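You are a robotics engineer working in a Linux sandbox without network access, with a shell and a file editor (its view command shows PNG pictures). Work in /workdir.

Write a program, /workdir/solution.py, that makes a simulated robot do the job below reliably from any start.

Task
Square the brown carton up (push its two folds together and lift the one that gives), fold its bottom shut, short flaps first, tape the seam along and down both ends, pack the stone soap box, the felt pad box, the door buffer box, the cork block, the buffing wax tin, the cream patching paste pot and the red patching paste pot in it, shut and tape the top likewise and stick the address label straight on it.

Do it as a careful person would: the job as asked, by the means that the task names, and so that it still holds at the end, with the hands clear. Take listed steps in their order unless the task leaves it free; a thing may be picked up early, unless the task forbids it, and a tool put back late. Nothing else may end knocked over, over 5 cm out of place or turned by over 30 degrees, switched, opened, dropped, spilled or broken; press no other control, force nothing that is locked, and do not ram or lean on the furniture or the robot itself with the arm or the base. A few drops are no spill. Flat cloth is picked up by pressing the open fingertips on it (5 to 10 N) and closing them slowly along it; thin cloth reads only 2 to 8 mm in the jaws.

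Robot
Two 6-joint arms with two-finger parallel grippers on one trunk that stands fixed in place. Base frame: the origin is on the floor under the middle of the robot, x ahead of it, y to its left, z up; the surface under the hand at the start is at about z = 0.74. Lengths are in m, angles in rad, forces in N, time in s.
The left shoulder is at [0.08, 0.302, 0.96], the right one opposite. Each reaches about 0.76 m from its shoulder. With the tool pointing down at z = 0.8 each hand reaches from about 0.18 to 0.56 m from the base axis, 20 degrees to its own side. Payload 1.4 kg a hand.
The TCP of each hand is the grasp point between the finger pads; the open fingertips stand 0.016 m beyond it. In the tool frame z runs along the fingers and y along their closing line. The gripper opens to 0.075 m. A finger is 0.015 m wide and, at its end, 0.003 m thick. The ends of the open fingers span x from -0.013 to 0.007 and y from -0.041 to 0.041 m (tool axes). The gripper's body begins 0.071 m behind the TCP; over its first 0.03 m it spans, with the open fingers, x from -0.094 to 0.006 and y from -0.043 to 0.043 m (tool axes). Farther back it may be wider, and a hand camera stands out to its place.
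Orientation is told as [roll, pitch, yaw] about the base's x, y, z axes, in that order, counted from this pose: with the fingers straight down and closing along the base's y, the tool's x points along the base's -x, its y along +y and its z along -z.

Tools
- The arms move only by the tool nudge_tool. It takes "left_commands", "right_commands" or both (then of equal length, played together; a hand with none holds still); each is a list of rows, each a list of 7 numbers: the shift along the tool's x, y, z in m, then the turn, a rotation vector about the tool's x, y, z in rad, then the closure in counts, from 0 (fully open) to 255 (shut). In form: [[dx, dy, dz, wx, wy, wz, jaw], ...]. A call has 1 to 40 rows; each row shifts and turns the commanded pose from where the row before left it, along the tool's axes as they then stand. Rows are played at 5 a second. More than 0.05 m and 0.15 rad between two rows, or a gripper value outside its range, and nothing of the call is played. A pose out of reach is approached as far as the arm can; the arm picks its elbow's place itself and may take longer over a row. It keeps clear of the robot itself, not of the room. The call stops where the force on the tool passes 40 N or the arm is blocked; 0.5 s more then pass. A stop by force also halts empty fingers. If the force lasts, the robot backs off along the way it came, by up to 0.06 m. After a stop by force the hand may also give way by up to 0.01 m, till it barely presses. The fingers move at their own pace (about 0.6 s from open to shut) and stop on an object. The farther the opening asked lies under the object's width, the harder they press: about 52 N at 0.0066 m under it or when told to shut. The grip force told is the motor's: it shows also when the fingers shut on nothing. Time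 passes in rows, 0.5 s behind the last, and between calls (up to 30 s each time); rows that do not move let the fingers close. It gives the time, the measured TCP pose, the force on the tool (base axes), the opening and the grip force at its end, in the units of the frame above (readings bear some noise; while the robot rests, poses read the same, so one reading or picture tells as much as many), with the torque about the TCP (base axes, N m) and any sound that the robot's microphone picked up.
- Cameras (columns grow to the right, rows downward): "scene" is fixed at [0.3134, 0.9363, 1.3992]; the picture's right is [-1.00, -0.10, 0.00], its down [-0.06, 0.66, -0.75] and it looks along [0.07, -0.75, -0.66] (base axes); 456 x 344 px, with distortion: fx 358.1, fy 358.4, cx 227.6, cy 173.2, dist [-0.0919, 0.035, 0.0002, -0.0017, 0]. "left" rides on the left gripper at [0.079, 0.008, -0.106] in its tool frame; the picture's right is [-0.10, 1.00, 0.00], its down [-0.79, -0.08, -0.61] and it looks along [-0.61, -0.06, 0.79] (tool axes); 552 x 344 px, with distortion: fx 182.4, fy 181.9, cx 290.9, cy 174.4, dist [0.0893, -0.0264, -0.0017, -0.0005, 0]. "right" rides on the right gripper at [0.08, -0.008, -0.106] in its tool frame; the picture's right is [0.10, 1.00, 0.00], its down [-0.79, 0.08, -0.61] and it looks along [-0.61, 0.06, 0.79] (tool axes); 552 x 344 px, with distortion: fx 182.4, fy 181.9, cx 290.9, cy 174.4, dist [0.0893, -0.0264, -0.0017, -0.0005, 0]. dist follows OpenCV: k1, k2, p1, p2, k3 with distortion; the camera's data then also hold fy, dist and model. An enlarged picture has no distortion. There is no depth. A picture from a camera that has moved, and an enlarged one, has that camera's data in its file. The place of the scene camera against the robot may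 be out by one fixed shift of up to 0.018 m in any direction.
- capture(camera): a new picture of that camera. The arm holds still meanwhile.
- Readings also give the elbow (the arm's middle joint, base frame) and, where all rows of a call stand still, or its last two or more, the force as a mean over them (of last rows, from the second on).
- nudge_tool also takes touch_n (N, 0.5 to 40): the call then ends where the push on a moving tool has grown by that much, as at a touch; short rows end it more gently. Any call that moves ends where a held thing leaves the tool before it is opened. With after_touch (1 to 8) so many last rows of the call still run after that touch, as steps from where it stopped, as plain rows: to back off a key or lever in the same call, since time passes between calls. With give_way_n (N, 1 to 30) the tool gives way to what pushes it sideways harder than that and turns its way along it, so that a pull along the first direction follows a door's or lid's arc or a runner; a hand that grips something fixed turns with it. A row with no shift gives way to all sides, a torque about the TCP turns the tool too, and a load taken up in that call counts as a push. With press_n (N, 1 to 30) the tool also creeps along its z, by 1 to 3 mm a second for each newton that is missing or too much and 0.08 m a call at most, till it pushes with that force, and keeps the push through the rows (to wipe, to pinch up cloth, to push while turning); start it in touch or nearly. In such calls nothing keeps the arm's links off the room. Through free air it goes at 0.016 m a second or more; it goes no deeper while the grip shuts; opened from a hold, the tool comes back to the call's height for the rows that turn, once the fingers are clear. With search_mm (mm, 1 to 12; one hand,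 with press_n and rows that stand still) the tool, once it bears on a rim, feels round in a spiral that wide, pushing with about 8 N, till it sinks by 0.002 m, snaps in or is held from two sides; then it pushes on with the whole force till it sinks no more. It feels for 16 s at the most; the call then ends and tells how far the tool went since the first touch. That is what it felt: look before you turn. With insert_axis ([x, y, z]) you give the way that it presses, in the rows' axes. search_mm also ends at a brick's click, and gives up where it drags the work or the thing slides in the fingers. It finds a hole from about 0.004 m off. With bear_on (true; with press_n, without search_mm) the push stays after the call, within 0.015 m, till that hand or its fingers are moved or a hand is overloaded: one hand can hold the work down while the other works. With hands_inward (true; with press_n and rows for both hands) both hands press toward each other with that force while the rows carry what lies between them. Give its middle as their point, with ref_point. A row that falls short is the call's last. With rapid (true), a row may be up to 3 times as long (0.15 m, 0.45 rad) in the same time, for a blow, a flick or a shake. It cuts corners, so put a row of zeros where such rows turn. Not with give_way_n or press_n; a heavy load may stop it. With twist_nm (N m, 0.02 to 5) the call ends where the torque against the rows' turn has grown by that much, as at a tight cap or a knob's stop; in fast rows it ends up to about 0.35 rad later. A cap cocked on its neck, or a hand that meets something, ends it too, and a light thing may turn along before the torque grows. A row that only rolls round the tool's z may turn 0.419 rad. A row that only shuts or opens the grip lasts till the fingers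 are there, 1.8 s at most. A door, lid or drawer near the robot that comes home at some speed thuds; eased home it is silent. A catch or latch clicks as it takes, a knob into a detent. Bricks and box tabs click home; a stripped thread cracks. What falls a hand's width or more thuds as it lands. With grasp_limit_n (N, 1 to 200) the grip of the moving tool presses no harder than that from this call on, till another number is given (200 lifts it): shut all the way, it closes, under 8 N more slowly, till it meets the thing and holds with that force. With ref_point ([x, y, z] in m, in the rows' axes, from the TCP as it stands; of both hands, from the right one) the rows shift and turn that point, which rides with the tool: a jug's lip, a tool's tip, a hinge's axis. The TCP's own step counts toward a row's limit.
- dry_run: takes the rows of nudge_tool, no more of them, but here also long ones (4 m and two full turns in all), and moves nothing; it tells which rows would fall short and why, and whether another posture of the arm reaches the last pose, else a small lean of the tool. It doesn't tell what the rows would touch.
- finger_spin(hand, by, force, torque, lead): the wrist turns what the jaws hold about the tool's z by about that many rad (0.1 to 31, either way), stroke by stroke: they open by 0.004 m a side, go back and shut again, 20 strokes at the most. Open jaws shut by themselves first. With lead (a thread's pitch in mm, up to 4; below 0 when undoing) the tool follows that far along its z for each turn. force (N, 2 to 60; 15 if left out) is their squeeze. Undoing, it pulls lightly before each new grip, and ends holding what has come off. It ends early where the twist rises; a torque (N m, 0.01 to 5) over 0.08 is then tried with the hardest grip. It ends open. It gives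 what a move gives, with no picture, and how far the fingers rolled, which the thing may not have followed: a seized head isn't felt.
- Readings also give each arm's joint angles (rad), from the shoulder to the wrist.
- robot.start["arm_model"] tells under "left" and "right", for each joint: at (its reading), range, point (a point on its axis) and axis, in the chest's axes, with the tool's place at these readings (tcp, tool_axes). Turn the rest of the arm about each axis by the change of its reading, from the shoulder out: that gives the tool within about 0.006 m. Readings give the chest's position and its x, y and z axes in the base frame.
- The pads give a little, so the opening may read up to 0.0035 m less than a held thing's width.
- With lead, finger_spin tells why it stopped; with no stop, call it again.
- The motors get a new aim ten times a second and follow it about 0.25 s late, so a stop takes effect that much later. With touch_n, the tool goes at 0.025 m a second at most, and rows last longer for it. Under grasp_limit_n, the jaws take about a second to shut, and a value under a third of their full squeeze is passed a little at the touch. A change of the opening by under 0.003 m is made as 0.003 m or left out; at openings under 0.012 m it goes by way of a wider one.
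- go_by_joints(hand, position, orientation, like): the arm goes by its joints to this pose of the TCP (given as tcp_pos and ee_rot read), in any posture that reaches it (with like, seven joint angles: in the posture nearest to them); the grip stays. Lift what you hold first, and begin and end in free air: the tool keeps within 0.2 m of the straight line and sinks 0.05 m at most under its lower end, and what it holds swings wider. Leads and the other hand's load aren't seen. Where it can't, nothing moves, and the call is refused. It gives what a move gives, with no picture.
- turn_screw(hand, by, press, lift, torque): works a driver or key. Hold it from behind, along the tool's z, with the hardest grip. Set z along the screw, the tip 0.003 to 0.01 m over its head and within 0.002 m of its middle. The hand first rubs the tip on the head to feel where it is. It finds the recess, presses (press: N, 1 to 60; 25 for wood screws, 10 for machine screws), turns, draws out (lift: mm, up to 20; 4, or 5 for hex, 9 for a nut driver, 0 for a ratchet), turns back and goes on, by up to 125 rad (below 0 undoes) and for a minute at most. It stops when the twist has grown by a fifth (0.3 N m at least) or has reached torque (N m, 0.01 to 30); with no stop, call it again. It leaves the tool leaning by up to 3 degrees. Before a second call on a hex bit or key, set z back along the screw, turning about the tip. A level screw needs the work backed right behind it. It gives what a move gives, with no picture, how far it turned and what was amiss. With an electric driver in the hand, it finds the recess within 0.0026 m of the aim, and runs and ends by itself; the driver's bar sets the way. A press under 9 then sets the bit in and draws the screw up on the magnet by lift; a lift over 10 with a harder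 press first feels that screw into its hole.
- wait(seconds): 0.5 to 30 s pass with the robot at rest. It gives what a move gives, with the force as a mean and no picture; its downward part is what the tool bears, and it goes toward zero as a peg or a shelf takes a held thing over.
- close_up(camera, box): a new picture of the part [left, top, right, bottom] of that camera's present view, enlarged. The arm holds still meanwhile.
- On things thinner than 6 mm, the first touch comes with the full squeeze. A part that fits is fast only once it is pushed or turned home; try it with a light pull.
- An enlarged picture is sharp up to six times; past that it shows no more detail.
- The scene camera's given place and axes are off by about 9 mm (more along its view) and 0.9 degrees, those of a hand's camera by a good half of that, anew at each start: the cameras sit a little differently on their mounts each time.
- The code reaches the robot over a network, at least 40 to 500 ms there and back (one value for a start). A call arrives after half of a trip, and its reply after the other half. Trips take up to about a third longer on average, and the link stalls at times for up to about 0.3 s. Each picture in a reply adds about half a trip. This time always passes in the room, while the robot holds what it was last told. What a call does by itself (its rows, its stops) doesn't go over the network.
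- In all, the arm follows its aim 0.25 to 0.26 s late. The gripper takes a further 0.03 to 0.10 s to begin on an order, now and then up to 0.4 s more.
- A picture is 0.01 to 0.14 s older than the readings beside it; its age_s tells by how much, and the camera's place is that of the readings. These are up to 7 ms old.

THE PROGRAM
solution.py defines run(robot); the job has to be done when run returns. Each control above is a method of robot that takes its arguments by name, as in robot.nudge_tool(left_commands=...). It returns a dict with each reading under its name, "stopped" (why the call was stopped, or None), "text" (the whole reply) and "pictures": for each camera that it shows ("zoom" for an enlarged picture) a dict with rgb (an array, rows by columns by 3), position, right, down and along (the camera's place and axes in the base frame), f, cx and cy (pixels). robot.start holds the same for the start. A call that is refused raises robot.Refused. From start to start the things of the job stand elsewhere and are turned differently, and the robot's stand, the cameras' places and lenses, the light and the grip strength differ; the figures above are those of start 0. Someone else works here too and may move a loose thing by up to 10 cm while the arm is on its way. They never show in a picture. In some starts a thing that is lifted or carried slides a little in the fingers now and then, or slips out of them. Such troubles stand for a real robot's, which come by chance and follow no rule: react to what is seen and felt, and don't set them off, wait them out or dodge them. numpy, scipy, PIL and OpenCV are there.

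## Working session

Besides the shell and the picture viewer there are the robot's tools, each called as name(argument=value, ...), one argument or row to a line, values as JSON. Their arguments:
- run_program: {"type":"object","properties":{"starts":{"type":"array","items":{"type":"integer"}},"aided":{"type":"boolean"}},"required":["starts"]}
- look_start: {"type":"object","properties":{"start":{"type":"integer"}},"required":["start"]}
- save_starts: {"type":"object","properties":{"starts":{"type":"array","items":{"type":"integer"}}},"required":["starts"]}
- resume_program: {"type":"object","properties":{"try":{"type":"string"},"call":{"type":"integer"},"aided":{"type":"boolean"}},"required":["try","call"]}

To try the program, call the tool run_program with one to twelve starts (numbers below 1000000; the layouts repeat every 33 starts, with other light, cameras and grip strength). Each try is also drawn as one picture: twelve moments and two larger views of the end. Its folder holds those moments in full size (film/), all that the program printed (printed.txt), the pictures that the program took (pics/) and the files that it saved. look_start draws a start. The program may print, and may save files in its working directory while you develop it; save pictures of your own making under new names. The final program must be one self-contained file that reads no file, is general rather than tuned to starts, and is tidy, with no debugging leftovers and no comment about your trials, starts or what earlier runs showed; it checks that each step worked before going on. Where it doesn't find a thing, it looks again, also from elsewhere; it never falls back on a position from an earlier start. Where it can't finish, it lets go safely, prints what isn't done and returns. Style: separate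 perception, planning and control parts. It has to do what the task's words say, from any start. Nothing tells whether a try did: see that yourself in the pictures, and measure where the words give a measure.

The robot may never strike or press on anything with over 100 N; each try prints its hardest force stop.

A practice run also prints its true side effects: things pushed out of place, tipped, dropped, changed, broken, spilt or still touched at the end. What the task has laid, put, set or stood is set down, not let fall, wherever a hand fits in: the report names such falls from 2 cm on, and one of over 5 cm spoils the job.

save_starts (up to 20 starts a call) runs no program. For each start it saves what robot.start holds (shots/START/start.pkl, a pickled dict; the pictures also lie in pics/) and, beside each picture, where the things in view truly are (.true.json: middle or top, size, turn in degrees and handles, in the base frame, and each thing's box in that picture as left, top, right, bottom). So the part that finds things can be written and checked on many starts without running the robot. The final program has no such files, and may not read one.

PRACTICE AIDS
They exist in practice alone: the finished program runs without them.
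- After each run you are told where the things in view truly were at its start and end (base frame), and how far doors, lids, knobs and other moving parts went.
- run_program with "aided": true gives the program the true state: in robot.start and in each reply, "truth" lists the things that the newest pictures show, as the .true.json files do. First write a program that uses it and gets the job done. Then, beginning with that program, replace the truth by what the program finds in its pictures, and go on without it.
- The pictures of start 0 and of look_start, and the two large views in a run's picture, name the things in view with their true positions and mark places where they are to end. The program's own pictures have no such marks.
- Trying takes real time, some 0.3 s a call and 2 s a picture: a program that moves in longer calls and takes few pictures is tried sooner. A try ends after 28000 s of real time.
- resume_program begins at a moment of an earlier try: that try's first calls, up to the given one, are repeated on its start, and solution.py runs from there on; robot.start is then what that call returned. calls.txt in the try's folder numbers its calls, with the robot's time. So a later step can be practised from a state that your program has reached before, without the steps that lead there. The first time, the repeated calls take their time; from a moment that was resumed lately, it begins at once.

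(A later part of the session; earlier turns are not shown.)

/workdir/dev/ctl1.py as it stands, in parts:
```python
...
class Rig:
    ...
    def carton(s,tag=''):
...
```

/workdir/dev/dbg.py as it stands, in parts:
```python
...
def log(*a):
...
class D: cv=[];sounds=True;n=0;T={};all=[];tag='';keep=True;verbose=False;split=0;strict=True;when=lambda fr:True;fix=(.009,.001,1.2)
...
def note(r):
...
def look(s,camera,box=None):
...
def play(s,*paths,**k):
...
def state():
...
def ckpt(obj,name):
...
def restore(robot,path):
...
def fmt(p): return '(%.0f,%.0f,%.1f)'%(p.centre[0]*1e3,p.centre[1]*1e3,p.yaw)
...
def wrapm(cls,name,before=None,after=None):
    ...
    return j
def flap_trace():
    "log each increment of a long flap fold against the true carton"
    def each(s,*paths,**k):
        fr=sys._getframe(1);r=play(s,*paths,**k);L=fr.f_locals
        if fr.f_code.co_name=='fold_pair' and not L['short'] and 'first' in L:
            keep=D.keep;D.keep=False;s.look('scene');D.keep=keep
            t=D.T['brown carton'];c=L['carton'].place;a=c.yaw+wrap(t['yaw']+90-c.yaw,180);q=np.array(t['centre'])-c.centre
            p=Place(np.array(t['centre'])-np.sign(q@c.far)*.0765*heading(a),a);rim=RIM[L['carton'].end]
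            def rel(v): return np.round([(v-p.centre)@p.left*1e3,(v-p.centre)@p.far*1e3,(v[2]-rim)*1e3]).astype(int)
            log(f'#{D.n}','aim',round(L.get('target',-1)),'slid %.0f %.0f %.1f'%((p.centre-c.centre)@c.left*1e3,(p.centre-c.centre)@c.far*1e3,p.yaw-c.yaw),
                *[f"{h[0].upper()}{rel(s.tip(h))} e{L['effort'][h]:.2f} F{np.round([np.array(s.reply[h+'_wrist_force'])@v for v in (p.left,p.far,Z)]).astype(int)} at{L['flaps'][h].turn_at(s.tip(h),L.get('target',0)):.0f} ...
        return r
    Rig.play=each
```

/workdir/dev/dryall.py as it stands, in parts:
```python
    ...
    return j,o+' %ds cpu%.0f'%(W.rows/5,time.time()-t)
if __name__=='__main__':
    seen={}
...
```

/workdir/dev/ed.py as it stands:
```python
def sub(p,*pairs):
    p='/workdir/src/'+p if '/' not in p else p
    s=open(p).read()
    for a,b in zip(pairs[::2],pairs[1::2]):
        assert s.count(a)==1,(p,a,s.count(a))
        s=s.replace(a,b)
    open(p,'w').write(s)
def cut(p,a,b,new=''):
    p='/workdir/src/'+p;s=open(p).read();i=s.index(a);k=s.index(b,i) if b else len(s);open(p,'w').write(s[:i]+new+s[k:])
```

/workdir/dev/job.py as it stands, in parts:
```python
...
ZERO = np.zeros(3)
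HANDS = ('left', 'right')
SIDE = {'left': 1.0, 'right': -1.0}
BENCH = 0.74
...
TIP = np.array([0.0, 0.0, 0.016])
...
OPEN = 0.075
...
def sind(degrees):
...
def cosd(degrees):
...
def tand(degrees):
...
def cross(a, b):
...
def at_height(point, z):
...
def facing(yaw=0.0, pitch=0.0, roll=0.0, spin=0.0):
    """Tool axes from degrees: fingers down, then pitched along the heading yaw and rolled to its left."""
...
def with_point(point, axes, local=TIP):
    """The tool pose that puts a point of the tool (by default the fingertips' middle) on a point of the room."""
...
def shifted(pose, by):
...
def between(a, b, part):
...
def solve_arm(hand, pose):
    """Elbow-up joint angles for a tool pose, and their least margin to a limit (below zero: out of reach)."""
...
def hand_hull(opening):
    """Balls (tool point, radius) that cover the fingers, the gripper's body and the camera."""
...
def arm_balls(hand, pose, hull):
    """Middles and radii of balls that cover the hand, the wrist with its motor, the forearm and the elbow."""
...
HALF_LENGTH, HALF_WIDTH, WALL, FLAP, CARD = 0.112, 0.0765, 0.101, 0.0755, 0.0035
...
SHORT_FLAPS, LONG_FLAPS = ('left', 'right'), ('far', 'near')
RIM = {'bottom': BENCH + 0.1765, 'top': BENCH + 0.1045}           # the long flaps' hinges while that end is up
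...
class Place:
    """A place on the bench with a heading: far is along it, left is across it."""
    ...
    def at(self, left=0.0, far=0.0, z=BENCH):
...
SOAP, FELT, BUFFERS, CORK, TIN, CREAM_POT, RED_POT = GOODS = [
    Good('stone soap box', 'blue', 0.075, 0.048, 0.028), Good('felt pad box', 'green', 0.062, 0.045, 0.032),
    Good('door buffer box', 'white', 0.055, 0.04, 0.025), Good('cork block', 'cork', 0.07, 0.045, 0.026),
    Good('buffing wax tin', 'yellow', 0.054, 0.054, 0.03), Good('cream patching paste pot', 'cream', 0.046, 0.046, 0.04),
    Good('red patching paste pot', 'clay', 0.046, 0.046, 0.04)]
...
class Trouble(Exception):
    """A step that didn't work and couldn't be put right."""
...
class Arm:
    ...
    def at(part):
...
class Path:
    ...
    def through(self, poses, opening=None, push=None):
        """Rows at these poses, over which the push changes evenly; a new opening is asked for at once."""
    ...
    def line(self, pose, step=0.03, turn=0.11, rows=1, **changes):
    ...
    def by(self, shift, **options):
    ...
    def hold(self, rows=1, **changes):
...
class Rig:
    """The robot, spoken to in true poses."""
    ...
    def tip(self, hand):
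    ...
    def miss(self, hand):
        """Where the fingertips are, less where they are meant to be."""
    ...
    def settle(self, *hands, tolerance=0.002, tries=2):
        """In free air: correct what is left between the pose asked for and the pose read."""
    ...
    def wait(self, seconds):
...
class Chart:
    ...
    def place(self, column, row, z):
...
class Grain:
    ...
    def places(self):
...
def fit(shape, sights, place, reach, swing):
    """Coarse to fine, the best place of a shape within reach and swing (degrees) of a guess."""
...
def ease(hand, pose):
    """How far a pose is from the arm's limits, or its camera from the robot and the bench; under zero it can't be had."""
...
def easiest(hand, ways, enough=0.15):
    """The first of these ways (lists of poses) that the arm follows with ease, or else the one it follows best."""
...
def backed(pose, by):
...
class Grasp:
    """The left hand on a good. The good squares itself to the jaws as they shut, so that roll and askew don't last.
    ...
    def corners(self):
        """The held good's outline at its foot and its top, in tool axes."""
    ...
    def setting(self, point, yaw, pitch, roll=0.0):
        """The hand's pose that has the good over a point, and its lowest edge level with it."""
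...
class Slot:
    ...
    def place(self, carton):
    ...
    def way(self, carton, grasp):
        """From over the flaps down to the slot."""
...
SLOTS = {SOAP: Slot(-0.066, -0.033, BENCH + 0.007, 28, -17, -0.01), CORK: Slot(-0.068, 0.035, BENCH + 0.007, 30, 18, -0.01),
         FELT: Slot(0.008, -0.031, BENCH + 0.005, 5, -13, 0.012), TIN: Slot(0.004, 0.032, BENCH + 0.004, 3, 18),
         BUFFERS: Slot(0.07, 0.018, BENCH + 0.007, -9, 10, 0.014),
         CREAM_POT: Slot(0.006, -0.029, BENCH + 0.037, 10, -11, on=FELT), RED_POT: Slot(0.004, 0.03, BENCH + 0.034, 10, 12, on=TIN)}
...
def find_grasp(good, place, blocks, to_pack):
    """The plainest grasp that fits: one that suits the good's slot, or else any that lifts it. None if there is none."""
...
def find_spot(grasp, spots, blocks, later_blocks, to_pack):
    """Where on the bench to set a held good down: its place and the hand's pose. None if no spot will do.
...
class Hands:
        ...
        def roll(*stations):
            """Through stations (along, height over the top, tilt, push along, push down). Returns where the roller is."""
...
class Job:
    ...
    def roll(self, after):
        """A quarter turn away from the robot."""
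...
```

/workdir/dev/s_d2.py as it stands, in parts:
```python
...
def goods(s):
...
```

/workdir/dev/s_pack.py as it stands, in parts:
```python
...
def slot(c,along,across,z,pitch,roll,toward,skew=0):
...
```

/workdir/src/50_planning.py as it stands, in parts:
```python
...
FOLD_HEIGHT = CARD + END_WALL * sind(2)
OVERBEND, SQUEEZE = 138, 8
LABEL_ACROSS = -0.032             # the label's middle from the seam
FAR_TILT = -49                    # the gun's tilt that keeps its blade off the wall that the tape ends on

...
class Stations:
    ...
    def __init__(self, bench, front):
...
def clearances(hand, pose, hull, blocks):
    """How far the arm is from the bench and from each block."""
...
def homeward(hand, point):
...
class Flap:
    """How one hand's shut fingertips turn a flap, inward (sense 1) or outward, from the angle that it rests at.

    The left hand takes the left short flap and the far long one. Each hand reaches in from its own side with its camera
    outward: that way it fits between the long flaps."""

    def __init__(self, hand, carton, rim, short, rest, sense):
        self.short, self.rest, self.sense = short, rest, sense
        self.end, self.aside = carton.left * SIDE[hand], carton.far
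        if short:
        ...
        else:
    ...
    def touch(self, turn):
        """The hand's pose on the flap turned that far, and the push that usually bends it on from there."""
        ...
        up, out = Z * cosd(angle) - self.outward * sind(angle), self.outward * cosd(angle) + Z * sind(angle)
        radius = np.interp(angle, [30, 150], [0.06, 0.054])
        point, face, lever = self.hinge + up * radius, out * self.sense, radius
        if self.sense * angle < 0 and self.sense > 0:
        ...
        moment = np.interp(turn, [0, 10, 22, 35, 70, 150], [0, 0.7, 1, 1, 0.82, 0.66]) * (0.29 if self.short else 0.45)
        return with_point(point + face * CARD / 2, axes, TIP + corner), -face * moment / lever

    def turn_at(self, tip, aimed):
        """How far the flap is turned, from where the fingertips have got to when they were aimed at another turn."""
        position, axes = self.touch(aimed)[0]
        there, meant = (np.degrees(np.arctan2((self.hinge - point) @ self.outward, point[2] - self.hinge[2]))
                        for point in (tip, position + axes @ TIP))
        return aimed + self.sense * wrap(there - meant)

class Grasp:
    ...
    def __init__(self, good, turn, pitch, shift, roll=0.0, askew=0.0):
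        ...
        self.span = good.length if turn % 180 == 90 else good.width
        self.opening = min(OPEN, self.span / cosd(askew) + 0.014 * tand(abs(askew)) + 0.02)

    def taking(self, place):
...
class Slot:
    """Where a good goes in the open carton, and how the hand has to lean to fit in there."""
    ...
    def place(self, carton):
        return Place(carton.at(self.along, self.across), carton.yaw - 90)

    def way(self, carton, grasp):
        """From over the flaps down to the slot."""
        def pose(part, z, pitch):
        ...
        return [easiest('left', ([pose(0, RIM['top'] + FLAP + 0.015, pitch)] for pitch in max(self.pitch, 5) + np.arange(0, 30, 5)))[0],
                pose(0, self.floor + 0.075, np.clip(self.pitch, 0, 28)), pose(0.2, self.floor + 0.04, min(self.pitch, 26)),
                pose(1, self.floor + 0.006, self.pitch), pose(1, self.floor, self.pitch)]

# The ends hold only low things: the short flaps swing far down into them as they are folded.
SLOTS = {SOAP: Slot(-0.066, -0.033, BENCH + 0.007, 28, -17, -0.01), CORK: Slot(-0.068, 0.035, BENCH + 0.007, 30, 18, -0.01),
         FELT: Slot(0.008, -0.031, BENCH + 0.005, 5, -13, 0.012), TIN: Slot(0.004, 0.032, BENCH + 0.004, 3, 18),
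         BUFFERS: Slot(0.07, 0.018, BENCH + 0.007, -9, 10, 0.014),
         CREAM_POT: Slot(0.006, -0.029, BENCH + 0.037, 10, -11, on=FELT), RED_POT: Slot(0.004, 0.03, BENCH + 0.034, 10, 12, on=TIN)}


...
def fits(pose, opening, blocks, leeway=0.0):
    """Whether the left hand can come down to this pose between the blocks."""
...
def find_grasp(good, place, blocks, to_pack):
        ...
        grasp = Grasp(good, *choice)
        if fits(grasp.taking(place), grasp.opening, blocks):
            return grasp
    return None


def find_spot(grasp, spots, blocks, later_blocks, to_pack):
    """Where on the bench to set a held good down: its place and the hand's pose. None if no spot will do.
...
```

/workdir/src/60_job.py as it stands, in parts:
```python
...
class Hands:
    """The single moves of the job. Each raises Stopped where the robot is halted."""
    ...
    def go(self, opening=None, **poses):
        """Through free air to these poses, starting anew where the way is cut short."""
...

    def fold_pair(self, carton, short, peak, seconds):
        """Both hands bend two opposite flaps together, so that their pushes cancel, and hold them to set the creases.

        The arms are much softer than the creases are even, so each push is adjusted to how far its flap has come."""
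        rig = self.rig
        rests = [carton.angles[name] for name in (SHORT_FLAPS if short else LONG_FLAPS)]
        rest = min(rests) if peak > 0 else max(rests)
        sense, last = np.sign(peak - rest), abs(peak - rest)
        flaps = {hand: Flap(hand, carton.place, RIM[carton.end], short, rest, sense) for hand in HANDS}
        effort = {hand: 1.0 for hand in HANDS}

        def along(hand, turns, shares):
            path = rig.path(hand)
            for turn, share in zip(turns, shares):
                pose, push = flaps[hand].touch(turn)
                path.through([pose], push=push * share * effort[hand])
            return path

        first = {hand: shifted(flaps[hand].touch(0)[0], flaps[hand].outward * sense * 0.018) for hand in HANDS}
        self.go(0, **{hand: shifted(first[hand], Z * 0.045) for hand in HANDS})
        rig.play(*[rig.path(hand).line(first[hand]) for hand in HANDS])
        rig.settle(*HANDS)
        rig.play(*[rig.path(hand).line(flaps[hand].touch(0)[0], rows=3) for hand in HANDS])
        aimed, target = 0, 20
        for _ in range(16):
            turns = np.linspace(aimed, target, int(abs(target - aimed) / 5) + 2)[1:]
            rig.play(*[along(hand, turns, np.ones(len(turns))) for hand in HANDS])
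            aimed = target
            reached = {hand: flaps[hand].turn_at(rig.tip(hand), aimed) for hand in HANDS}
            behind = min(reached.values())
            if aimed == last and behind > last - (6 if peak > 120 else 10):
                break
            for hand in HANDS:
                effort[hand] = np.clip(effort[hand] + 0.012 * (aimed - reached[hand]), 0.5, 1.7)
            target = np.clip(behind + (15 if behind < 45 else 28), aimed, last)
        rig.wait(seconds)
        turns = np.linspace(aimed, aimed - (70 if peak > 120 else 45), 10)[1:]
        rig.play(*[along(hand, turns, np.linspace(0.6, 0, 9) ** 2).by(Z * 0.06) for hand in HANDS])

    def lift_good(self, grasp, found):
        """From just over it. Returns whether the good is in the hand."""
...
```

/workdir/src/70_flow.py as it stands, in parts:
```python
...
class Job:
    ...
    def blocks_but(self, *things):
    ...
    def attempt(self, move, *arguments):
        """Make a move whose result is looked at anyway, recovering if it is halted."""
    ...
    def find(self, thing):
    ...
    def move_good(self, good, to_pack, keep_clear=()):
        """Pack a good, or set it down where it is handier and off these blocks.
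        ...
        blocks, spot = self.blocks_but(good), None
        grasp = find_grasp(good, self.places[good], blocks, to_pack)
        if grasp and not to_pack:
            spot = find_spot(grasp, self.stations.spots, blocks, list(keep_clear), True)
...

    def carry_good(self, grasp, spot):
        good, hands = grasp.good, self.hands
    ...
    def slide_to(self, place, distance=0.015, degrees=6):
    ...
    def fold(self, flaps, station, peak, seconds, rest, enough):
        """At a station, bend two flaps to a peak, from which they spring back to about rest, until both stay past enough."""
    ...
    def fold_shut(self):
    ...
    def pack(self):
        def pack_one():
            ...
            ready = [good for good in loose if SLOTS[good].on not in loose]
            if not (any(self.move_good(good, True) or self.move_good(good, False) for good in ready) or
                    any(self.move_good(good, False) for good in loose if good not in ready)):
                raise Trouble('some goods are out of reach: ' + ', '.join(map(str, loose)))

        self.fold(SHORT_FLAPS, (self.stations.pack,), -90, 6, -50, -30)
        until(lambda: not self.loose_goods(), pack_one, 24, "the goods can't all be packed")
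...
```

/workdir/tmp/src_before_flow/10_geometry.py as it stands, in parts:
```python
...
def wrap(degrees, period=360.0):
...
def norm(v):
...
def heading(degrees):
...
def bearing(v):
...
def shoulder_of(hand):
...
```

```bash
cd /workdir/dev; sed -n '/^def solve_arm/,/^def reach_margin/p' ../src/10_geometry.py; cat > t.py <<'E'
from dbg_old import *
from s_d2 import goods
sh=shoulder_of('left');L=[]
for s in range(33):
    for g,p in goods(s).items(): L.append((round(norm((p.centre-sh)[:2]),3),s,g.name[:6],round(wrap(p.yaw-bearing(p.centre-sh),180))))
print(sorted(L)[::-1][:14]);print(sorted(L)[:6])
def reach(g,off,to_pack=False):
    for r in np.arange(.74,.55,-.005):
        p=Place(sh+heading(5)*r,5+off)
        gr=find_grasp(g,p,[],to_pack)
        if gr: return '%.0f(t%d p%d r%d a%d)'%(r*1e3,gr.turn,gr.pitch,gr.roll,gr.askew)
for g in GOODS[:6]:
    print(g.name[:6],*[reach(g,o) for o in ((0,30,48,70,90) if not g.round else (0,))])
E
python3 t.py
```

```text
def solve_arm(hand, pose):
    """Elbow-up joint angles for a tool pose, and their least margin to a limit (below zero: out of reach)."""
    s = SIDE[hand]
    centre = pose[0] - pose[1] @ HAND - shoulder_of(hand)
    yaw = np.arctan2(centre[1], centre[0])
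    local = about_z(-yaw) @ pose[1]
    swing = np.arcsin(np.clip(local[1, 2], -1, 1))
    pitch = np.arctan2(-local[2, 2], local[0, 2])
    if pitch < -np.pi / 2:
        pitch += 2 * np.pi
    rest = (about_y(pitch) @ about_z(swing)).T @ local
    out = np.hypot(centre[0], centre[1]) - 0.02 - WRIST * np.cos(pitch)
    up = centre[2] + WRIST * np.sin(pitch)
    slack = UPPER + FORE - np.hypot(out, up)
    span = np.clip(np.hypot(out, up), 0.03, UPPER + FORE - 1e-6)
    lift = np.arctan2(out, up) - np.arccos((UPPER ** 2 + span ** 2 - FORE ** 2) / (2 * UPPER * span))
    bend = np.pi - np.arccos((UPPER ** 2 + FORE ** 2 - span ** 2) / (2 * UPPER * FORE)) + FORE_RISE
    q = np.array([-s * yaw, lift, bend, pitch - lift - bend + np.pi / 2, np.pi / 2 + s * swing,
                  -s * np.arctan2(rest[2, 1], rest[1, 1])])
    return q, float(min(np.min(q - LIMITS[:, 0]), np.min(LIMITS[:, 1] - q), slack * 10))


def reach_margin(hand, pose):
[(0.708, 26, 'door b', 26), (0.703, 2, 'felt p', 46), (0.672, 23, 'cork b', 81), (0.663, 12, 'cream ', -82), (0.661, 18, 'door b', 57), (0.655, 8, 'red pa', -87), (0.652, 0, 'door b', -74), (0.646, 26, 'felt p', -54), (0.646, 19, 'cork b', -34), (0.643, 9, 'red pa', 75), (0.64, 28, 'felt p', -86), (0.639, 10, 'cork b', -67), (0.636, 26, 'red pa', 79), (0.636, 26, 'cork b', -17)]
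[(0.215, 29, 'cream ', -75), (0.217, 27, 'buffin', -86), (0.218, 27, 'stone ', -19), (0.228, 31, 'buffin', -4), (0.232, 1, 'felt p', 30), (0.234, 32, 'buffin', 69)]
stone  730(t0 p52 r-16 a30) 725(t0 p52 r-16 a0) 720(t0 p52 r-16 a-15) 705(t0 p52 r-16 a-30) 670(t0 p52 r-16 a-30)
felt p 725(t0 p52 r-16 a15) 720(t0 p52 r-16 a0) 720(t0 p52 r-16 a-30) 725(t270 p52 r16 a0) 720(t270 p52 r0 a0)
door b 715(t0 p52 r0 a0) 715(t0 p52 r0 a-30) 705(t0 p48 r-16 a-15) 710(t270 p48 r16 a0) 715(t270 p52 r0 a0)
cork b 725(t0 p52 r-8 a15) 720(t0 p52 r-8 a-15) 715(t0 p52 r-8 a-30) 695(t0 p48 r-16 a-30) 665(t0 p48 r-16 a-30)
buffin 705(t-15 p52 r16 a0)
cream  705(t-15 p52 r16 a0)
```

```bash
cd /workdir/dev; cat > t.py <<'E'
from dbg import *
j=restore(None,'092_start68/ck_06.pkl')
B=j.hands.blocks;print({str(k)[:6]:fmt(b.place) for k,b in B.items()},B['board'].front)
p=Place((.779,.386),54.9)
blocks={k:b for k,b in B.items() if k not in(FELT,SOAP,BUFFERS,CORK)}
print(find_grasp(FELT,p,[],False).__dict__)
for k,b in blocks.items():
    g=find_grasp(FELT,p,[b],False);print(k,g and (g.turn,g.pitch,g.roll,g.askew,g.shift))
g=find_grasp(FELT,p,list(blocks.values()),False);print(g and g.__dict__)
if g: print(find_spot(g,j.stations.spots,list(blocks.values()),[],True))
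E
python3 t.py; python3 mos.py ../runs/092_start68 2 1 'v/277*.png' 'film/08*.png'
```

```text
{'board': '(832,96,-1.0)', 'label': '(541,-457,26.1)', 'gun': '(376,-425,69.5)', 'carton': '(427,33,24.0)', 'stone ': '(439,498,48.7)', 'buffin': '(399,388,0.0)', 'cream ': '(535,375,0.0)', 'cork b': '(645,340,-98.6)', 'felt p': '(771,382,52.9)', 'door b': '(386,284,43.9)', 'red pa': '(460,340,46.3)'} 0.7338319533900273Traceback (most recent call last):
  File "/workdir/dev/t.py", line 6, in <module>
    print(find_grasp(FELT,p,[],False).__dict__)
          ^^^^^^^^^^^^^^^^^^^^^^^^^^^^^^^^^^^^
AttributeError: 'NoneType' object has no attribute '__dict__'. Did you mean: '__dir__'?
```

View /workdir/tmp/m.png

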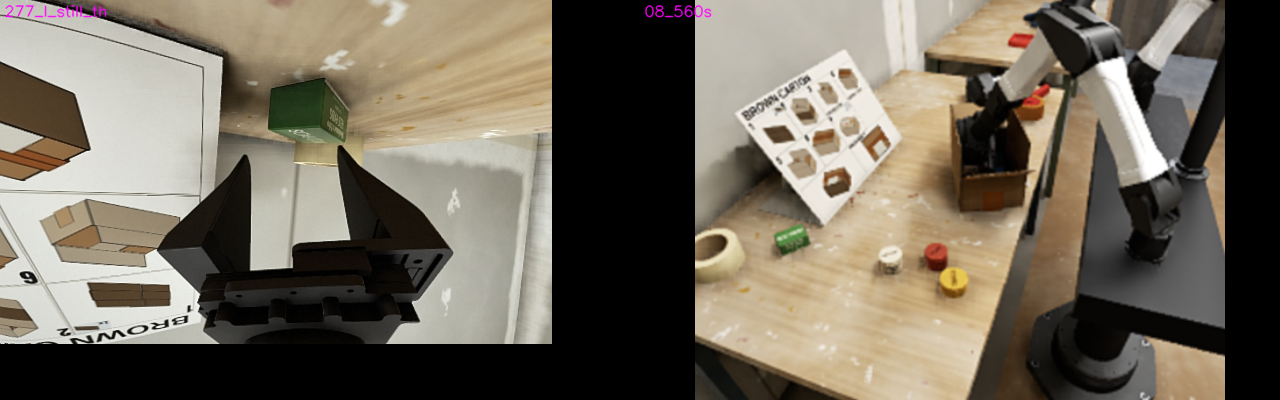

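```bash
cd /workdir/dev; cat > slots.py <<'E'
from dbg_old import *
def boxd(P,c,ax,h):
    q=np.abs((P-c)@ax)-h;return np.linalg.norm(np.maximum(q,0),axis=1)+np.minimum(q.max(1),0)
def obstacles(C):
    o={};A=np.array([C.left,C.far,Z]).T
    for s,n in((1,'+'),(-1,'-')):
        o['w'+n+'c']=lambda P,s=s:boxd(P,C.at(0,s*.0765,BENCH+.09),A,[.112,.002,.09])
        o['w'+n+'a']=lambda P,s=s:boxd(P,C.at(s*.112,0,BENCH+.05),A,[.002,.0765,.052])
        d=C.left*s*sind(50)+Z*cosd(50)
        o['f'+n]=lambda P,s=s,d=d:boxd(P,C.at(s*.112,0,BENCH+.1005)+d*.038,np.array([d,C.far,cross(d,C.far)]).T,[.038,.075,.002])
    return o
def gd(g,sl,C):
    p=sl.place(C);c=at_height(p.centre,sl.floor+g.height/2)
    if not g.round: return lambda P:boxd(P,c,np.array([p.far,p.left,Z]).T,[g.length/2,g.width/2,g.height/2])
    def f(P):
        q=np.stack([np.linalg.norm((P-c)[:,:2],axis=1)-g.width/2,np.abs(P[:,2]-c[2])-g.height/2],1)
        return np.linalg.norm(np.maximum(q,0),axis=1)+np.minimum(q.max(1),0)
    return f
def dense(way):
    return [between(a,b,t) for a,b in zip(way,way[1:]) for t in np.linspace(0,1,6)[1:]]
def report(g,S,C=Place((.425,.03),25),dp=0):
    sl=S[g];gr=Grasp(g,0,sl.pitch+dp,sl.shift);way=sl.way(C,gr);O=obstacles(C)
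    for h in GOODS[:GOODS.index(g)]: O[h.name[:4]]=gd(h,S[h],C)
    K=gr.corners();n=len(K)//2
    K=np.vstack([K,*[K[:n]+(np.roll(K[:n],1,0)-K[:n])*t for t in(.25,.5,.75)]]) if not g.round else K
    r={}
    def add(k,v): r[k]=min(r.get(k,9),v)
    for pose in dense(way):
        for k,f in O.items():
            if not(sl.on and k==sl.on.name[:4]): add('G:'+k,f(pose[0]+K@pose[1].T).min())
    for op,w in((g.width,way),(g.width+.009,sl.way_out(way) if hasattr(sl,'way_out') else [way[-1],backed(way[-1],.02)]+way[-3::-1])):
        for pose in dense(w):
            m,rad_=arm_balls('left',pose,hand_hull(op))
            for k,f in O.items(): add('H:'+k,(f(m)-rad_).min())
    e=min(ease('left',p) for c in(C,Place((.455,.03),25),Place((.42,.04),30),Place((.425,.02),19)) for p in sl.way(c,gr))
    return r,e
def table(S,lim=.014):
    for g in GOODS:
        r,e=report(g,S);print(g.name[:6],'ease %.2f'%e,' '.join('%s %.0f'%(k,v*1e3) for k,v in sorted(r.items(),key=lambda x:x[1]) if v<lim))
if __name__=='__main__': table(SLOTS)
E
python3 slots.py; python3 ins.py 091_start59 091_start60 091_start62 091_start65 2>&1 | tail -30; grep -h "^ston(" ../runs/0[89]*/log.txt | tail -12 | cut -c1-200
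```

```text
stone  ease 0.29 H:w+a 3 H:f+ 3 G:w-a 4 H:w+c 4 H:w-c 7 G:w-c 7 H:w-a 8 H:f- 8
felt p ease 0.11 G:ston 4 H:w+c 5 H:w-c 6 H:ston 14
door b ease 0.15 H:felt 0 G:felt 4 G:w+a 12
cork b ease 0.57 H:w+a -1 H:f+ -0 H:ston 1 G:w-a 4 G:w+c 7 H:w+c 7 H:w-a 8 H:f- 8 H:w-c 12 G:felt 13
buffin ease 0.23 H:felt -4 H:w+c 5 G:felt 8 G:cork 10 H:ston 10 G:w+c 10 H:w-c 11 G:door 11
cream  ease 0.17 H:w-c 5 G:ston 13
red pa ease 0.15 H:crea -2 H:w+c 5 G:crea 5
091_start59
091_start60
091_start62
091_start65
ston(-67,-39,7 y-1 t0) felt(2,-45,3 y-1 t0) door(75,10,8 y0 t0) cork(-65,35,7 y12 t0) buff(-0,40,4 y68 t0) patc(9,-35,35 y-35 t0) patc(3,29,34 y65 t0)
ston(-62,-34,7 y-2 t0) felt(12,-49,6 y-0 t4) door(71,26,8 y-3 t0) cork(-65,42,7 y12 t0) buff(4,32,4 y38 t0) patc(5,-33,37 y34 t4) patc(4,34,34 y61 t0)
ston(-56,-45,7 y10 t0) felt(4,-6,10 y-2 t90) door(82,14,8 y-2 t0) cork(-66,38,7 y10 t0) buff(3,47,4 y85 t0) patc(12,-54,7 y-1 t90) patc(6,35,40 y-57 t22)
```

```bash
cd /workdir/dev; cat > slots2.py <<'E'
from slots import *
class S2(Slot):
    def way(s,carton,grasp):
        def pose(part,z,pitch):
            return grasp.setting(carton.at(s.along*(0.6+0.4*part),s.across*(0.5+0.5*part),z),carton.yaw-90,pitch,s.roll*(0.5+0.5*part))
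        return [easiest('left',([pose(0,RIM['top']+FLAP+0.015,pitch)] for pitch in max(s.pitch,5)+np.arange(0,30,5)))[0],
                pose(0.1,s.floor+0.075,np.clip(s.pitch,0,28)),pose(0.9,s.floor+0.038,s.pitch),pose(1,s.floor+0.006,s.pitch),pose(1,s.floor,s.pitch)]
    def place(s,carton):
        return Place(carton.at(s.along,s.across+.017*sind(s.roll)),carton.yaw-90)
def mk(X):
    return {g:S2(x[0]/1e3,x[1]/1e3,SLOTS[g].floor,x[2],x[3],x[4]/1e3,SLOTS[g].on) for g,x in zip(GOODS,X)}
X=[(-68,-37,28,-18,-10),(20,-38,3,-16,12),(70,34,-9,16,14),(-70,37,30,18,-10),(2,36,3,18,0),(8,-36,10,-14,0),(3,36,10,14,0)]
if __name__=='__main__':
    table(mk(X))
E
python3 slots2.py
```

```text
stone  ease 0.28 G:w-a 1 G:w-c 3 H:w-c 3 H:w+c 4 H:w+a 5 H:f+ 5 H:w-a 6 H:f- 6
felt p ease 0.08 H:w+c 0 H:w-c 2 G:w-c 8
door b ease 0.15 H:w+c 8 H:felt 11 G:w+a 12
cork b ease 0.55 H:w+a 1 H:f+ 1 G:w-a 2 G:w+c 5 H:w+c 5 H:w-a 6 H:f- 7 H:ston 10 H:w-c 14
buffin ease 0.22 H:w+c 1 G:w+c 6 H:felt 7 G:cork 10 G:door 13
cream  ease 0.16 H:w-c 1 G:w-c 9
red pa ease 0.16 H:w+c 1 G:w+c 9 H:crea 9
```

```bash
cd /workdir/dev; cat > slots3.py <<'E'
from slots2 import *
import slots
def cost1(g,S):
    r,e=report(g,S);c=np.exp((.08-e)/.03)*.3
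    for k,v in r.items():
        wall=k[2] in 'wf' and k[3] in '+-'
        c+=np.exp(-v/.004)*(.3 if wall else 4 if k[0]=='G' else 1.5)
    sl=S[g];p=sl.place(Place(ZERO,0));a=abs(p.centre[1])+g.length/2;z=sl.floor-BENCH+g.height
    if z>.036: c+=np.exp(-(np.hypot(.112-a,.1005-z)-.0755)/.004)
    if sl.on: c+=(norm(p.centre-S[sl.on].place(Place(ZERO,0)).centre)/.014)**4*.2
    c+=(sl.roll/19)**8*.1+(sl.shift/.015)**6*.05
    return c
X=np.array(X,float)
def cost(X,i): S=mk(X);return sum(cost1(g,S) for g in GOODS[i:])
t=time.time()
for step in (3,2,1):
    for i in range(7):
        c=cost(X,i)
        for k in range(5 if i in(0,1,2,3) else 4):
            for d in(step,-step):
                moved=False
                while True:
                    Y=X.copy();Y[i,k]+=d;c2=cost(Y,i)
                    if c2<c-1e-3: X,c,moved=Y,c2,True
                    else: break
                if moved: break
    print(X.astype(int).tolist(),round(cost(X,0),2),round(time.time()-t),flush=True)
table(mk(X))
E
timeout 550 python3 slots3.py
```

```text
[[-68, -37, 28, -15, -7], [20, -41, 6, -16, 9], [73, 34, -9, 13, 11], [-76, 37, 30, 15, -10], [2, 36, 6, 18, 0], [11, -36, 16, -17, 0], [0, 33, 13, 14, 0]] 4.45 11
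[[-66, -35, 26, -15, -9], [18, -39, 6, -16, 9], [73, 34, -9, 13, 11], [-78, 37, 30, 15, -10], [2, 36, 6, 18, 0], [9, -36, 12, -17, 0], [-2, 33, 13, 14, 0]] 4.26 21
[[-66, -35, 26, -15, -9], [18, -40, 7, -16, 9], [73, 33, -9, 13, 11], [-79, 36, 31, 15, -9], [1, 35, 6, 17, 0], [10, -36, 12, -17, 0], [-2, 34, 13, 15, 0]] 4.14 32
stone  ease 0.24 H:w-c 2 G:w-a 4 H:w-a 6 H:f- 6 G:w-c 7 H:w+a 8 H:f+ 9 H:w+c 12
felt p ease 0.20 H:w-c 0 H:w+c 4 G:w-c 6 H:f+ 12
door b ease 0.18 H:w+c 6 G:w+a 9 H:felt 14
cork b ease 0.52 G:w-a -2 H:w+c 3 H:f- 4 H:w-a 4 G:w+c 7 H:ston 8 H:w+a 8 H:f+ 8
buffin ease 0.24 H:w+c 2 G:w+c 8 H:felt 8 H:ston 14
cream  ease 0.19 H:w-c 4 G:w-c 8
red pa ease 0.23 H:w+c 4 H:crea 9 G:w+c 10
```

```bash
cd /workdir/dev; cat > e1.py <<'E'
from ed import *
sub('50_planning.py',
"""    def __init__(self, hand, carton, rim, short, rest, sense):
        self.short, self.rest, self.sense = short, rest, sense
""","""    def __init__(self, hand, carton, rim, short, rest, peak):
        self.short, self.rest, self.sense, self.full_turn = short, rest, np.sign(peak - rest), abs(peak - rest)
        self.aimed, self.effort = 0.0, 1.0
""",
"inward (sense 1) or outward, from the angle that it rests at.","inward (sense 1) or outward, from the angle that it rests at to a peak.",
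"""        radius = np.interp(angle, [30, 150], [0.06, 0.054])
""","""        radius = np.interp(angle, [30, 150], [0.06, 0.054]) if self.short else 0.062
""",
"""        return with_point(point + face * CARD / 2, axes, TIP + corner), -face * moment / lever

    def turn_at(self, tip, aimed):
        \"\"\"How far the flap is turned, from where the fingertips have got to when they were aimed at another turn.\"\"\"
        position, axes = self.touch(aimed)[0]
""","""        slant = 0 if self.short else np.interp(angle, [20, 50], [0, 0.25])      # keeps the fingertips from sliding to the hinge
        return with_point(point + face * CARD / 2, axes, TIP + corner), (up * slant - face) * moment / lever * self.effort

    def turn_at(self, tip):
        \"\"\"How far the flap is turned, from where the fingertips have got to.\"\"\"
        position, axes = self.touch(self.aimed)[0]
""",
"return aimed + self.sense * wrap(there - meant)","return self.aimed + self.sense * wrap(there - meant)",
"""        return Place(carton.at(self.along, self.across), carton.yaw - 90)
""","""        return Place(carton.at(self.along, self.across + 0.017 * sind(self.roll)), carton.yaw - 90)
""",
"""                pose(0, self.floor + 0.075, np.clip(self.pitch, 0, 28)), pose(0.2, self.floor + 0.04, min(self.pitch, 26)),
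""","""                pose(0.1, self.floor + 0.075, np.clip(self.pitch, 0, 28)), pose(0.9, self.floor + 0.038, self.pitch),
""",
"\"\"\"From over the flaps down to the slot.\"\"\"","\"\"\"From over the flaps into the carton, sideways over the other goods, and straight down to the slot.\"\"\"",
"""SLOTS = {SOAP: Slot(-0.066, -0.033, BENCH + 0.007, 28, -17, -0.01), CORK: Slot(-0.068, 0.035, BENCH + 0.007, 30, 18, -0.01),
         FELT: Slot(0.008, -0.031, BENCH + 0.005, 5, -13, 0.012), TIN: Slot(0.004, 0.032, BENCH + 0.004, 3, 18),
         BUFFERS: Slot(0.07, 0.018, BENCH + 0.007, -9, 10, 0.014),
         CREAM_POT: Slot(0.006, -0.029, BENCH + 0.037, 10, -11, on=FELT), RED_POT: Slot(0.004, 0.03, BENCH + 0.034, 10, 12, on=TIN)}
""","""SLOTS = {SOAP: Slot(-0.067, -0.035, BENCH + 0.007, 27, -15, -0.009), CORK: Slot(-0.07, 0.036, BENCH + 0.007, 30, 15, -0.01),
         FELT: Slot(0.018, -0.037, BENCH + 0.006, 6, -14, 0.009), TIN: Slot(0.002, 0.034, BENCH + 0.004, 5, 17),
         BUFFERS: Slot(0.071, 0.032, BENCH + 0.007, -9, 13, 0.012),
         CREAM_POT: Slot(0.01, -0.035, BENCH + 0.037, 12, -14, on=FELT), RED_POT: Slot(0.001, 0.033, BENCH + 0.034, 12, 14, on=TIN)}
""",
"""def find_spot(""",'''def tug_way(good, place, blocks):
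    """Shut fingertips on the top of a good that is too far off to be taken, and on toward the shoulder. None if they don't fit."""
    inward = homeward('left', place.centre)
    top = at_height(place.centre + inward * 0.005, BENCH + good.height)
    for pitch, spin in itertools.product(range(55, 80, 5), (90, -90)):
        pose = with_point(top, facing(bearing(-inward), pitch, 0, spin))
        way = [shifted(pose, Z * 0.025 + inward * 0.005), pose, shifted(pose, inward * 0.06)]
        if all(fits(pose, 0, blocks) and clearances('left', pose, hand_hull(0), [])[0] > 0.005 for pose in way):
            return way
    return None


def find_spot(''')
cut('60_job.py','    def fold_pair(','    def lift_good(','''    def fold_pair(self, carton, short, peak, seconds):
        """Both hands bend two opposite flaps together, so that their pushes cancel, and hold them to set the creases.

        Of long flaps that rest unevenly the lower one goes first, and its hand then pins the carton down."""
        rig = self.rig
        rests = np.array([carton.angles[name] for name in (SHORT_FLAPS if short else LONG_FLAPS)]).clip(None, 90 if short else 52)
        uneven = not short and np.ptp(rests) > 12
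        order = [[HANDS[i]] for i in np.argsort(-rests)] if uneven else [HANDS]
        rests = rests if uneven else [rests.min() if peak > 0 else rests.max()] * 2
        flaps = {hand: Flap(hand, carton.place, RIM[carton.end], short, rest, peak) for hand, rest in zip(HANDS, rests)}
        first = {hand: shifted(flap.touch(0)[0], flap.outward * flap.sense * 0.018) for hand, flap in flaps.items()}
        self.go(0, **{hand: shifted(first[hand], Z * 0.045) for hand in HANDS})
        rig.play(*[rig.path(hand).line(first[hand]) for hand in HANDS])
        rig.settle(*HANDS)
        rig.play(*[rig.path(hand).line(flaps[hand].touch(0)[0], rows=3) for hand in HANDS])
        for hands in order:
            self.bend({hand: flaps[hand] for hand in hands}, 28 if short else 15, 6 if peak > 120 else 10)
            if uneven:
                rig.play(rig.path(*hands).hold(4, push=-Z * 15))
        rig.wait(seconds)
        back = np.linspace(0, 70 if peak > 120 else 45, 10)[1:]
        rig.play(*[self.along(hand, flap, np.maximum(flap.aimed - back, 0), np.linspace(0.6, 0, 9) ** 2).by(Z * 0.06)
                   for hand, flap in flaps.items()])

    def along(self, hand, flap, turns, shares):
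        """The hand's path with its flap through these turns, with these shares of the push that bends it."""
        path = self.rig.path(hand)
        for turn, share in zip(turns, shares):
            pose, push = flap.touch(turn)
            path.through([pose], push=push * share)
        return path

    def bend(self, flaps, lead, slack):
        """Turn flaps to their peak, never aiming more than lead ahead of the slower one.

        The arms are much softer than the creases are even, so each push is adjusted to how far its flap has come."""
        last = min(flap.full_turn for flap in flaps.values())
        aimed, target = 0, 20
        for _ in range(16):
            turns = np.linspace(aimed, target, int(abs(target - aimed) / 5) + 2)[1:]
            self.rig.play(*[self.along(hand, flap, turns, np.ones(len(turns))) for hand, flap in flaps.items()])
            aimed, reached = target, {}
            for hand, flap in flaps.items():
                flap.aimed = aimed
                reached[hand] = flap.turn_at(self.rig.tip(hand))
            behind = min(reached.values())
            if aimed == last and behind > last - slack:
                return
            for hand, flap in flaps.items():
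                flap.effort = np.clip(flap.effort + 0.012 * (aimed - reached[hand]), 0.5, 1.7)
            target = np.clip(behind + (15 if behind < 45 else lead), aimed, last)

    def tug(self, way):
        rig = self.rig
        self.go(0, left=way[0])
        rig.settle('left')
        path = rig.path('left').line(way[1], rows=4).hold(4, push=-Z * 5).line(way[2], step=0.006)
        rig.play(path.hold(2).hold(3, push=ZERO).by(Z * 0.04, rows=3))

''')
sub('70_flow.py',
"""        grasp = find_grasp(good, self.places[good], blocks, to_pack)
""","""        if not to_pack and self.pull_nearer(good):
            return True
        grasp = find_grasp(good, self.places[good], blocks, to_pack)
""",
"""    def carry_good(""",'''    def pull_nearer(self, good):
        """Slide a good toward the robot if it lies beyond a sound grasp. Returns whether that was tried."""
        place = self.places[good]
        way = norm(at_height(place.centre - shoulder_of('left'), 0)) > GRASP_REACH and tug_way(good, place, self.blocks_but(good))
        if way:
            self.attempt(self.hands.tug, way)
            self.note(good, Place(place.centre + way[2][0] - way[1][0], place.yaw))
            self.find(good)
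        return bool(way)

    def carry_good(''',
"""            if not (any(self.move_good(good, True) or self.move_good(good, False) for good in ready) or
                    any(self.move_good(good, False) for good in loose if good not in ready)):
                raise Trouble('some goods are out of reach: ' + ', '.join(map(str, loose)))

""","""            if any(self.move_good(good, True) or self.move_good(good, False) for good in ready):
                return
            waiting = [good for good in loose if good not in ready + shifted_aside]
            if not waiting:
                raise Trouble('some goods are out of reach: ' + ', '.join(map(str, loose)))
            shifted_aside.append(waiting[0])
            self.move_good(waiting[0], False)

        shifted_aside = []
""")
sub('50_planning.py',"OVERBEND, SQUEEZE = 138, 8\n","OVERBEND, SQUEEZE = 138, 8\nGRASP_REACH = 0.69                # from the shoulder, seen from above\n")
E
python3 e1.py; python3 - <<'E'
import re
s=open('/workdir/dev/dbg.py').read()
s=s[:s.index('def flap_trace')]+'''def flap_trace():
    "log each increment of a long flap fold against the true carton"
    def each(s,*paths,**k):
        fr=sys._getframe(1);r=play(s,*paths,**k);M=fr.f_locals;L=fr.f_back.f_locals
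        if fr.f_code.co_name=='bend' and 'short' in L and not L['short']:
            keep=D.keep;D.keep=False;s.look('scene');D.keep=keep
            t=D.T['brown carton'];c=L['carton'].place;a=c.yaw+wrap(t['yaw']+90-c.yaw,180);q=np.array(t['centre'])-c.centre
            p=Place(np.array(t['centre'])-np.sign(q@c.far)*.0765*heading(a),a);rim=RIM[L['carton'].end]
            def rel(h):
                v=s.tip(h)-p.centre;x=.0765-v@p.far*SIDE[h];z=v[2]+BENCH-rim
                return 'r%.0f a%.0f'%(np.hypot(x,z)*1e3,np.degrees(np.arctan2(x,z)))
            log(f'#{D.n}','aim',round(M['target']),'slid %.0f %.0f %.0f'%((p.centre-c.centre)@c.left*1e3,(p.centre-c.centre)@c.far*1e3,p.yaw-c.yaw),
                *[f"{h[0].upper()} {rel(h)} e{L['flaps'][h].effort:.2f}" for h in HANDS],*[x for x in state().split('|')[0].split() if x[0] in 'bf'])
        return r
    Rig.play=each
wrapm(Hands,'tug',None,lambda h,r,w:log(f'#{D.n} tug'))
_em=Hands.emptied
def em(h,hand):
    if sys._getframe(1).f_code.co_name=='put_in': log(f'#{D.n} put',(h.rig.miss(hand)*1e3).round().astype(int))
    return _em(h,hand)
Hands.emptied=em
'''
open('/workdir/dev/dbg.py','w').write(s)
E
python3 build.py; cat > t.py <<'E'
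from slots import *
table(SLOTS)
sh=shoulder_of('left')
for r in (.69,.72,.74,.76,.77,.78):
    w=tug_way(FELT,Place(sh+heading(5)*r,50),[]);print(r,w and (np.degrees(np.arccos(-w[1][1][2,2])).round(),np.degrees(solve_arm('left',w[1])[0]).round(),[round(ease('left',p),2) for p in w]))
E
python3 t.py
```

```text
stone  ease 0.27 H:w-c 2 G:w-a 3 G:w-c 6 H:w-a 7 H:w+a 7 H:f- 7 H:f+ 7 H:w+c 12
felt p ease 0.19 H:w-c 1 H:w+c 7 G:w-c 10
door b ease 0.17 H:w+c 7 H:felt 8 G:w+a 11
cork b ease 0.53 H:w+a -0 H:f+ 1 G:w-a 2 H:w+c 3 G:w+c 7 H:ston 8 H:w-a 8 H:f- 9
buffin ease 0.21 H:w+c 3 H:felt 3 G:w+c 9 G:cork 10 H:ston 13
cream  ease 0.16 H:w-c 2 G:w-c 10
red pa ease 0.20 H:w+c 4 H:crea 6 G:w+c 12
0.69 (np.float64(55.0), array([-10.,  68.,  68., -12.,  86.,  87.]), [0.54, 0.54, 0.54])
0.72 (np.float64(55.0), array([-9., 76., 51., -3., 86., 87.]), [0.34, 0.28, 0.54])
0.74 (np.float64(55.0), array([-9., 85., 34.,  6., 86., 88.]), [0.14, 0.08, 0.54])
0.76 (np.float64(65.0), array([-9., 91., 31., -6., 86., 88.]), [0.14, 0.06, 0.52])
0.77 (np.float64(75.0), array([ -9.,  98.,  25., -18.,  86.,  89.]), [0.13, 0.03, np.float64(0.46)])
0.78 None
```

```bash
cd /workdir/dev; cat > e1.py <<'E'
from ed import *
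sub('70_flow.py',
"""        if not to_pack and self.pull_nearer(good):
            return True
        grasp = find_grasp(good, self.places[good], blocks, to_pack)
        if grasp and not to_pack:
""","""        grasp = find_grasp(good, self.places[good], blocks, to_pack)
        if not grasp and not to_pack:
            return self.pull_nearer(good)
        if not to_pack:
""",
"""Slide a good toward the robot if it lies beyond a sound grasp. Returns whether that was tried.""","""Slide a good that lies far off toward the robot. Returns whether that was tried.""",
"> GRASP_REACH and","> 0.6 and")
sub('50_planning.py',"GRASP_REACH = 0.69                # from the shoulder, seen from above\n","",
"if all(fits(pose, 0, blocks) and clear","if all(fits(pose, 0, blocks, -0.003) and clear",
"""        if fits(grasp.taking(place), grasp.opening, blocks):
            return grasp
""","""        if (to_pack or grasp.spare > 0.006) and fits(grasp.taking(place), grasp.opening, blocks):
            return grasp
""",
"""        self.opening = min(OPEN, self.span / cosd(askew)""","""        self.spare = (good.length + good.width - self.span - self.span * tand(abs(askew))) / 2 - abs(shift)      # to its end
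        self.opening = min(OPEN, self.span / cosd(askew)""")
E
python3 e1.py; python3 build.py; python3 dryall.py 2 26 23 3 | cut -c1-300
cat > ../solution.py <<'E'
import sys; sys.path.insert(0,'/workdir/dev')
from dbg import *
def run(robot):
    flap_trace()
    j=restore(robot,'092_start66/ck_03.pkl')
    j.fold(SHORT_FLAPS,(j.stations.fold,.03,9),151,20,90,78);j.slide_to(j.stations.tape);ckpt(j,'long')
    j.fold_shut()
E
```

```text
2  780s cpu4 (380,-390,60.0) {'press_label:2092 hands': -0.013}
26  811s cpu5 (425,-420,60.0) {}
23  778s cpu4 (350,-420,60.0) {'lift_good:1988 reach': 0.028, 'lift_good:1990 reach': 0.028}
3  807s cpu5 (305,-375,40.0) {}
```

resume_program(
  try="092_start66",
  call=115,
  aided=true,
)

```text
start 66: the program ran to its end; ended at 350 s after 50 calls; force stops 0; side effects: none; picture: runs/094_start66/film.png
truly, at the start (base frame, m): stone soap box middle [0.393, 0.456, 0.754], turned 95.0 degrees; brown carton inside top [0.479, 0.155, 0.818], turned -98.0 degrees; felt pad box middle [0.63, 0.489, 0.756], turned 123.0 degrees; door buffer box middle [0.712, 0.297, 0.752], turned -74.0 degrees; cork block middle [0.512, 0.465, 0.753], turned -77.0 degrees; buffing wax tin middle [0.443, 0.357, 0.755], turned -114.0 degrees; patching paste pot middle [0.518, 0.586, 0.76], turned 57.0 degrees; patching paste pot middle [0.315, 0.327, 0.76], turned 96.0 degrees; address label middle [0.481, -0.379, 0.815], turned -108.0 degrees; brown carton back bottom flap middle [0.415, 0.013, 0.751], turned to 0.0 degrees (shut 90.0, open 0.0); brown carton right bottom flap middle [0.414, -0.023, 0.744], turned to -0.0 degrees (shut 90.0, open 0.0); brown carton left bottom flap middle [0.444, 0.195, 0.748], turned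 to 0.0 degrees (shut 90.0, open 0.0); brown carton back wall middle [0.503, 0.001, 0.751], turned to 178.0 degrees (shut 90.0, open 0.0); brown carton right wall middle [0.498, -0.034, 0.744], turned to 2.0 degrees (shut 90.0, open 0.0); brown carton front bottom flap middle [0.436, 0.161, 0.742], turned to 0.0 degrees (shut 90.0, open 0.0); brown carton left wall middle [0.528, 0.184, 0.748], turned to 2.0 degrees (shut 90.0, open 0.0)
truly, at the end (base frame, m): brown carton middle [0.41, -0.094, 0.866], turned -34.0 degrees; stone soap box middle [0.393, 0.456, 0.754], turned 95.0 degrees; felt pad box middle [0.63, 0.489, 0.756], turned 123.0 degrees; door buffer box middle [0.712, 0.297, 0.752], turned -74.0 degrees; cork block middle [0.512, 0.465, 0.753], turned -77.0 degrees; buffing wax tin middle [0.443, 0.357, 0.755], turned -114.0 degrees; patching paste pot middle [0.518, 0.586, 0.76], turned 57.0 degrees; patching paste pot middle [0.315, 0.327, 0.76], turned 96.0 degrees; address label middle [0.481, -0.379, 0.815], turned -108.0 degrees; brown carton front bottom flap middle [0.427, -0.069, 0.94], turned to 52.5 degrees (shut 90.0, open 0.0); brown carton left wall middle [0.364, 0.031, 0.866], turned to 87.4 degrees (shut 90.0, open 0.0); brown carton left bottom flap middle [0.394, 0.008, 0.911], turned to 93.5 degrees (shut 90.0, open 0.0); brown carton right bottom flap middle [0.518, -0.072, 0.91], turned to 94.2 degrees (shut 90.0, open 0.0); brown carton back bottom flap middle [0.485, 0.005, 0.94], turned to 52.6 degrees (shut 90.0, open 0.0); brown carton front top flap middle [0.411, -0.093, 0.778], turned to 0.5 degrees (shut 90.0, open 0.0); brown carton left top flap middle [0.364, 0.031, 0.782], turned to -0.0 degrees (shut 90.0, open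 0.0)
truly, parts that move: brown carton back bottom flap turns from 90 (shut) to 0 (open) degrees: 0 at the start, 0 to 90.4 on the way, 52.6 at the end; brown carton right bottom flap turns from 90 (shut) to 0 (open) degrees: -0 at the start, -0 to 155.2 on the way, 94.2 at the end; brown carton left bottom flap turns from 90 (shut) to 0 (open) degrees: 0 at the start, 0 to 153.9 on the way, 93.5 at the end; brown carton back wall turns from 90 (shut) to 0 (open) degrees: 178 at the start, 88.1 to 178 on the way, 92.6 at the end; brown carton right wall turns from 90 (shut) to 0 (open) degrees: 2 at the start, 2 to 91.9 on the way, 87.4 at the end; brown carton front bottom flap turns from 90 (shut) to 0 (open) degrees: 0 at the start, 0 to 90.4 on the way, 52.5 at the end; brown carton left wall turns from 90 (shut) to 0 (open) degrees: 2 at the start, 2 to 91.9 on the way, 87.4 at the end; brown carton left top flap turns from 90 (shut) to 0 (open) degrees: -0 at the start, -0 to -0 on the way, -0 at the end
```

```bash
cd /workdir; cat runs/094*/log.txt | cut -c1-190 | sed 's/\[ */[/g; s/  */ /g'
```

```text
#133 t=294 see<bend bottom (421,-4,11.9) l92 r94 0.81/e0.58/v0.88 err(0,-1,-0.6) lbf=94 rbf=94 |[345, -18, 866] y-79 t90
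#142 t=317 see<slide bottom (445,-31,52.7) l92 r94 0.64/e0.55/v0.90 0.32/e0.24/v0.83 err(-0,-4,0.6) lbf=94 rbf=94 |[397, -95, 866] y-37 t90
CKPT long call 142 t 316.9
#148 aim 20 slid 1 -4 4 L r64 a14 e1.00 R r67 a23 e1.00 bbf=15 fbf=23
#150 aim 37 slid 1 -5 4 L r64 a29 e0.96 R r68 a38 e0.97 bbf=33 fbf=38 ftf=3
#152 aim 52 slid 1 -5 4 L r63 a40 e0.94 R r69 a51 e0.98 bbf=44 fbf=52 ftf=3
#154 aim 65 slid 1 -5 4 L r62 a50 e0.96 R r69 a62 e0.98 bbf=57 fbf=65
#156 aim 75 slid 2 -2 4 L r71 a74 e1.02 R r69 a70 e0.98 bbf=82 fbf=75
#158 aim 90 slid 2 -2 4 L r73 a83 e0.94 R r69 a84 e0.98
#160 aim 92 slid 2 -2 4 L r73 a83 e0.95 R r69 a84 e0.97
#165 t=349 see<bend bottom (446,-29,55.4) l92 r94 f56 n54 0.65/e0.55/v0.90 err(2,-4,0.9) bbf=53 fbf=52 lbf=94 rbf=94 |[399, -95, 866] y-34 t90
```

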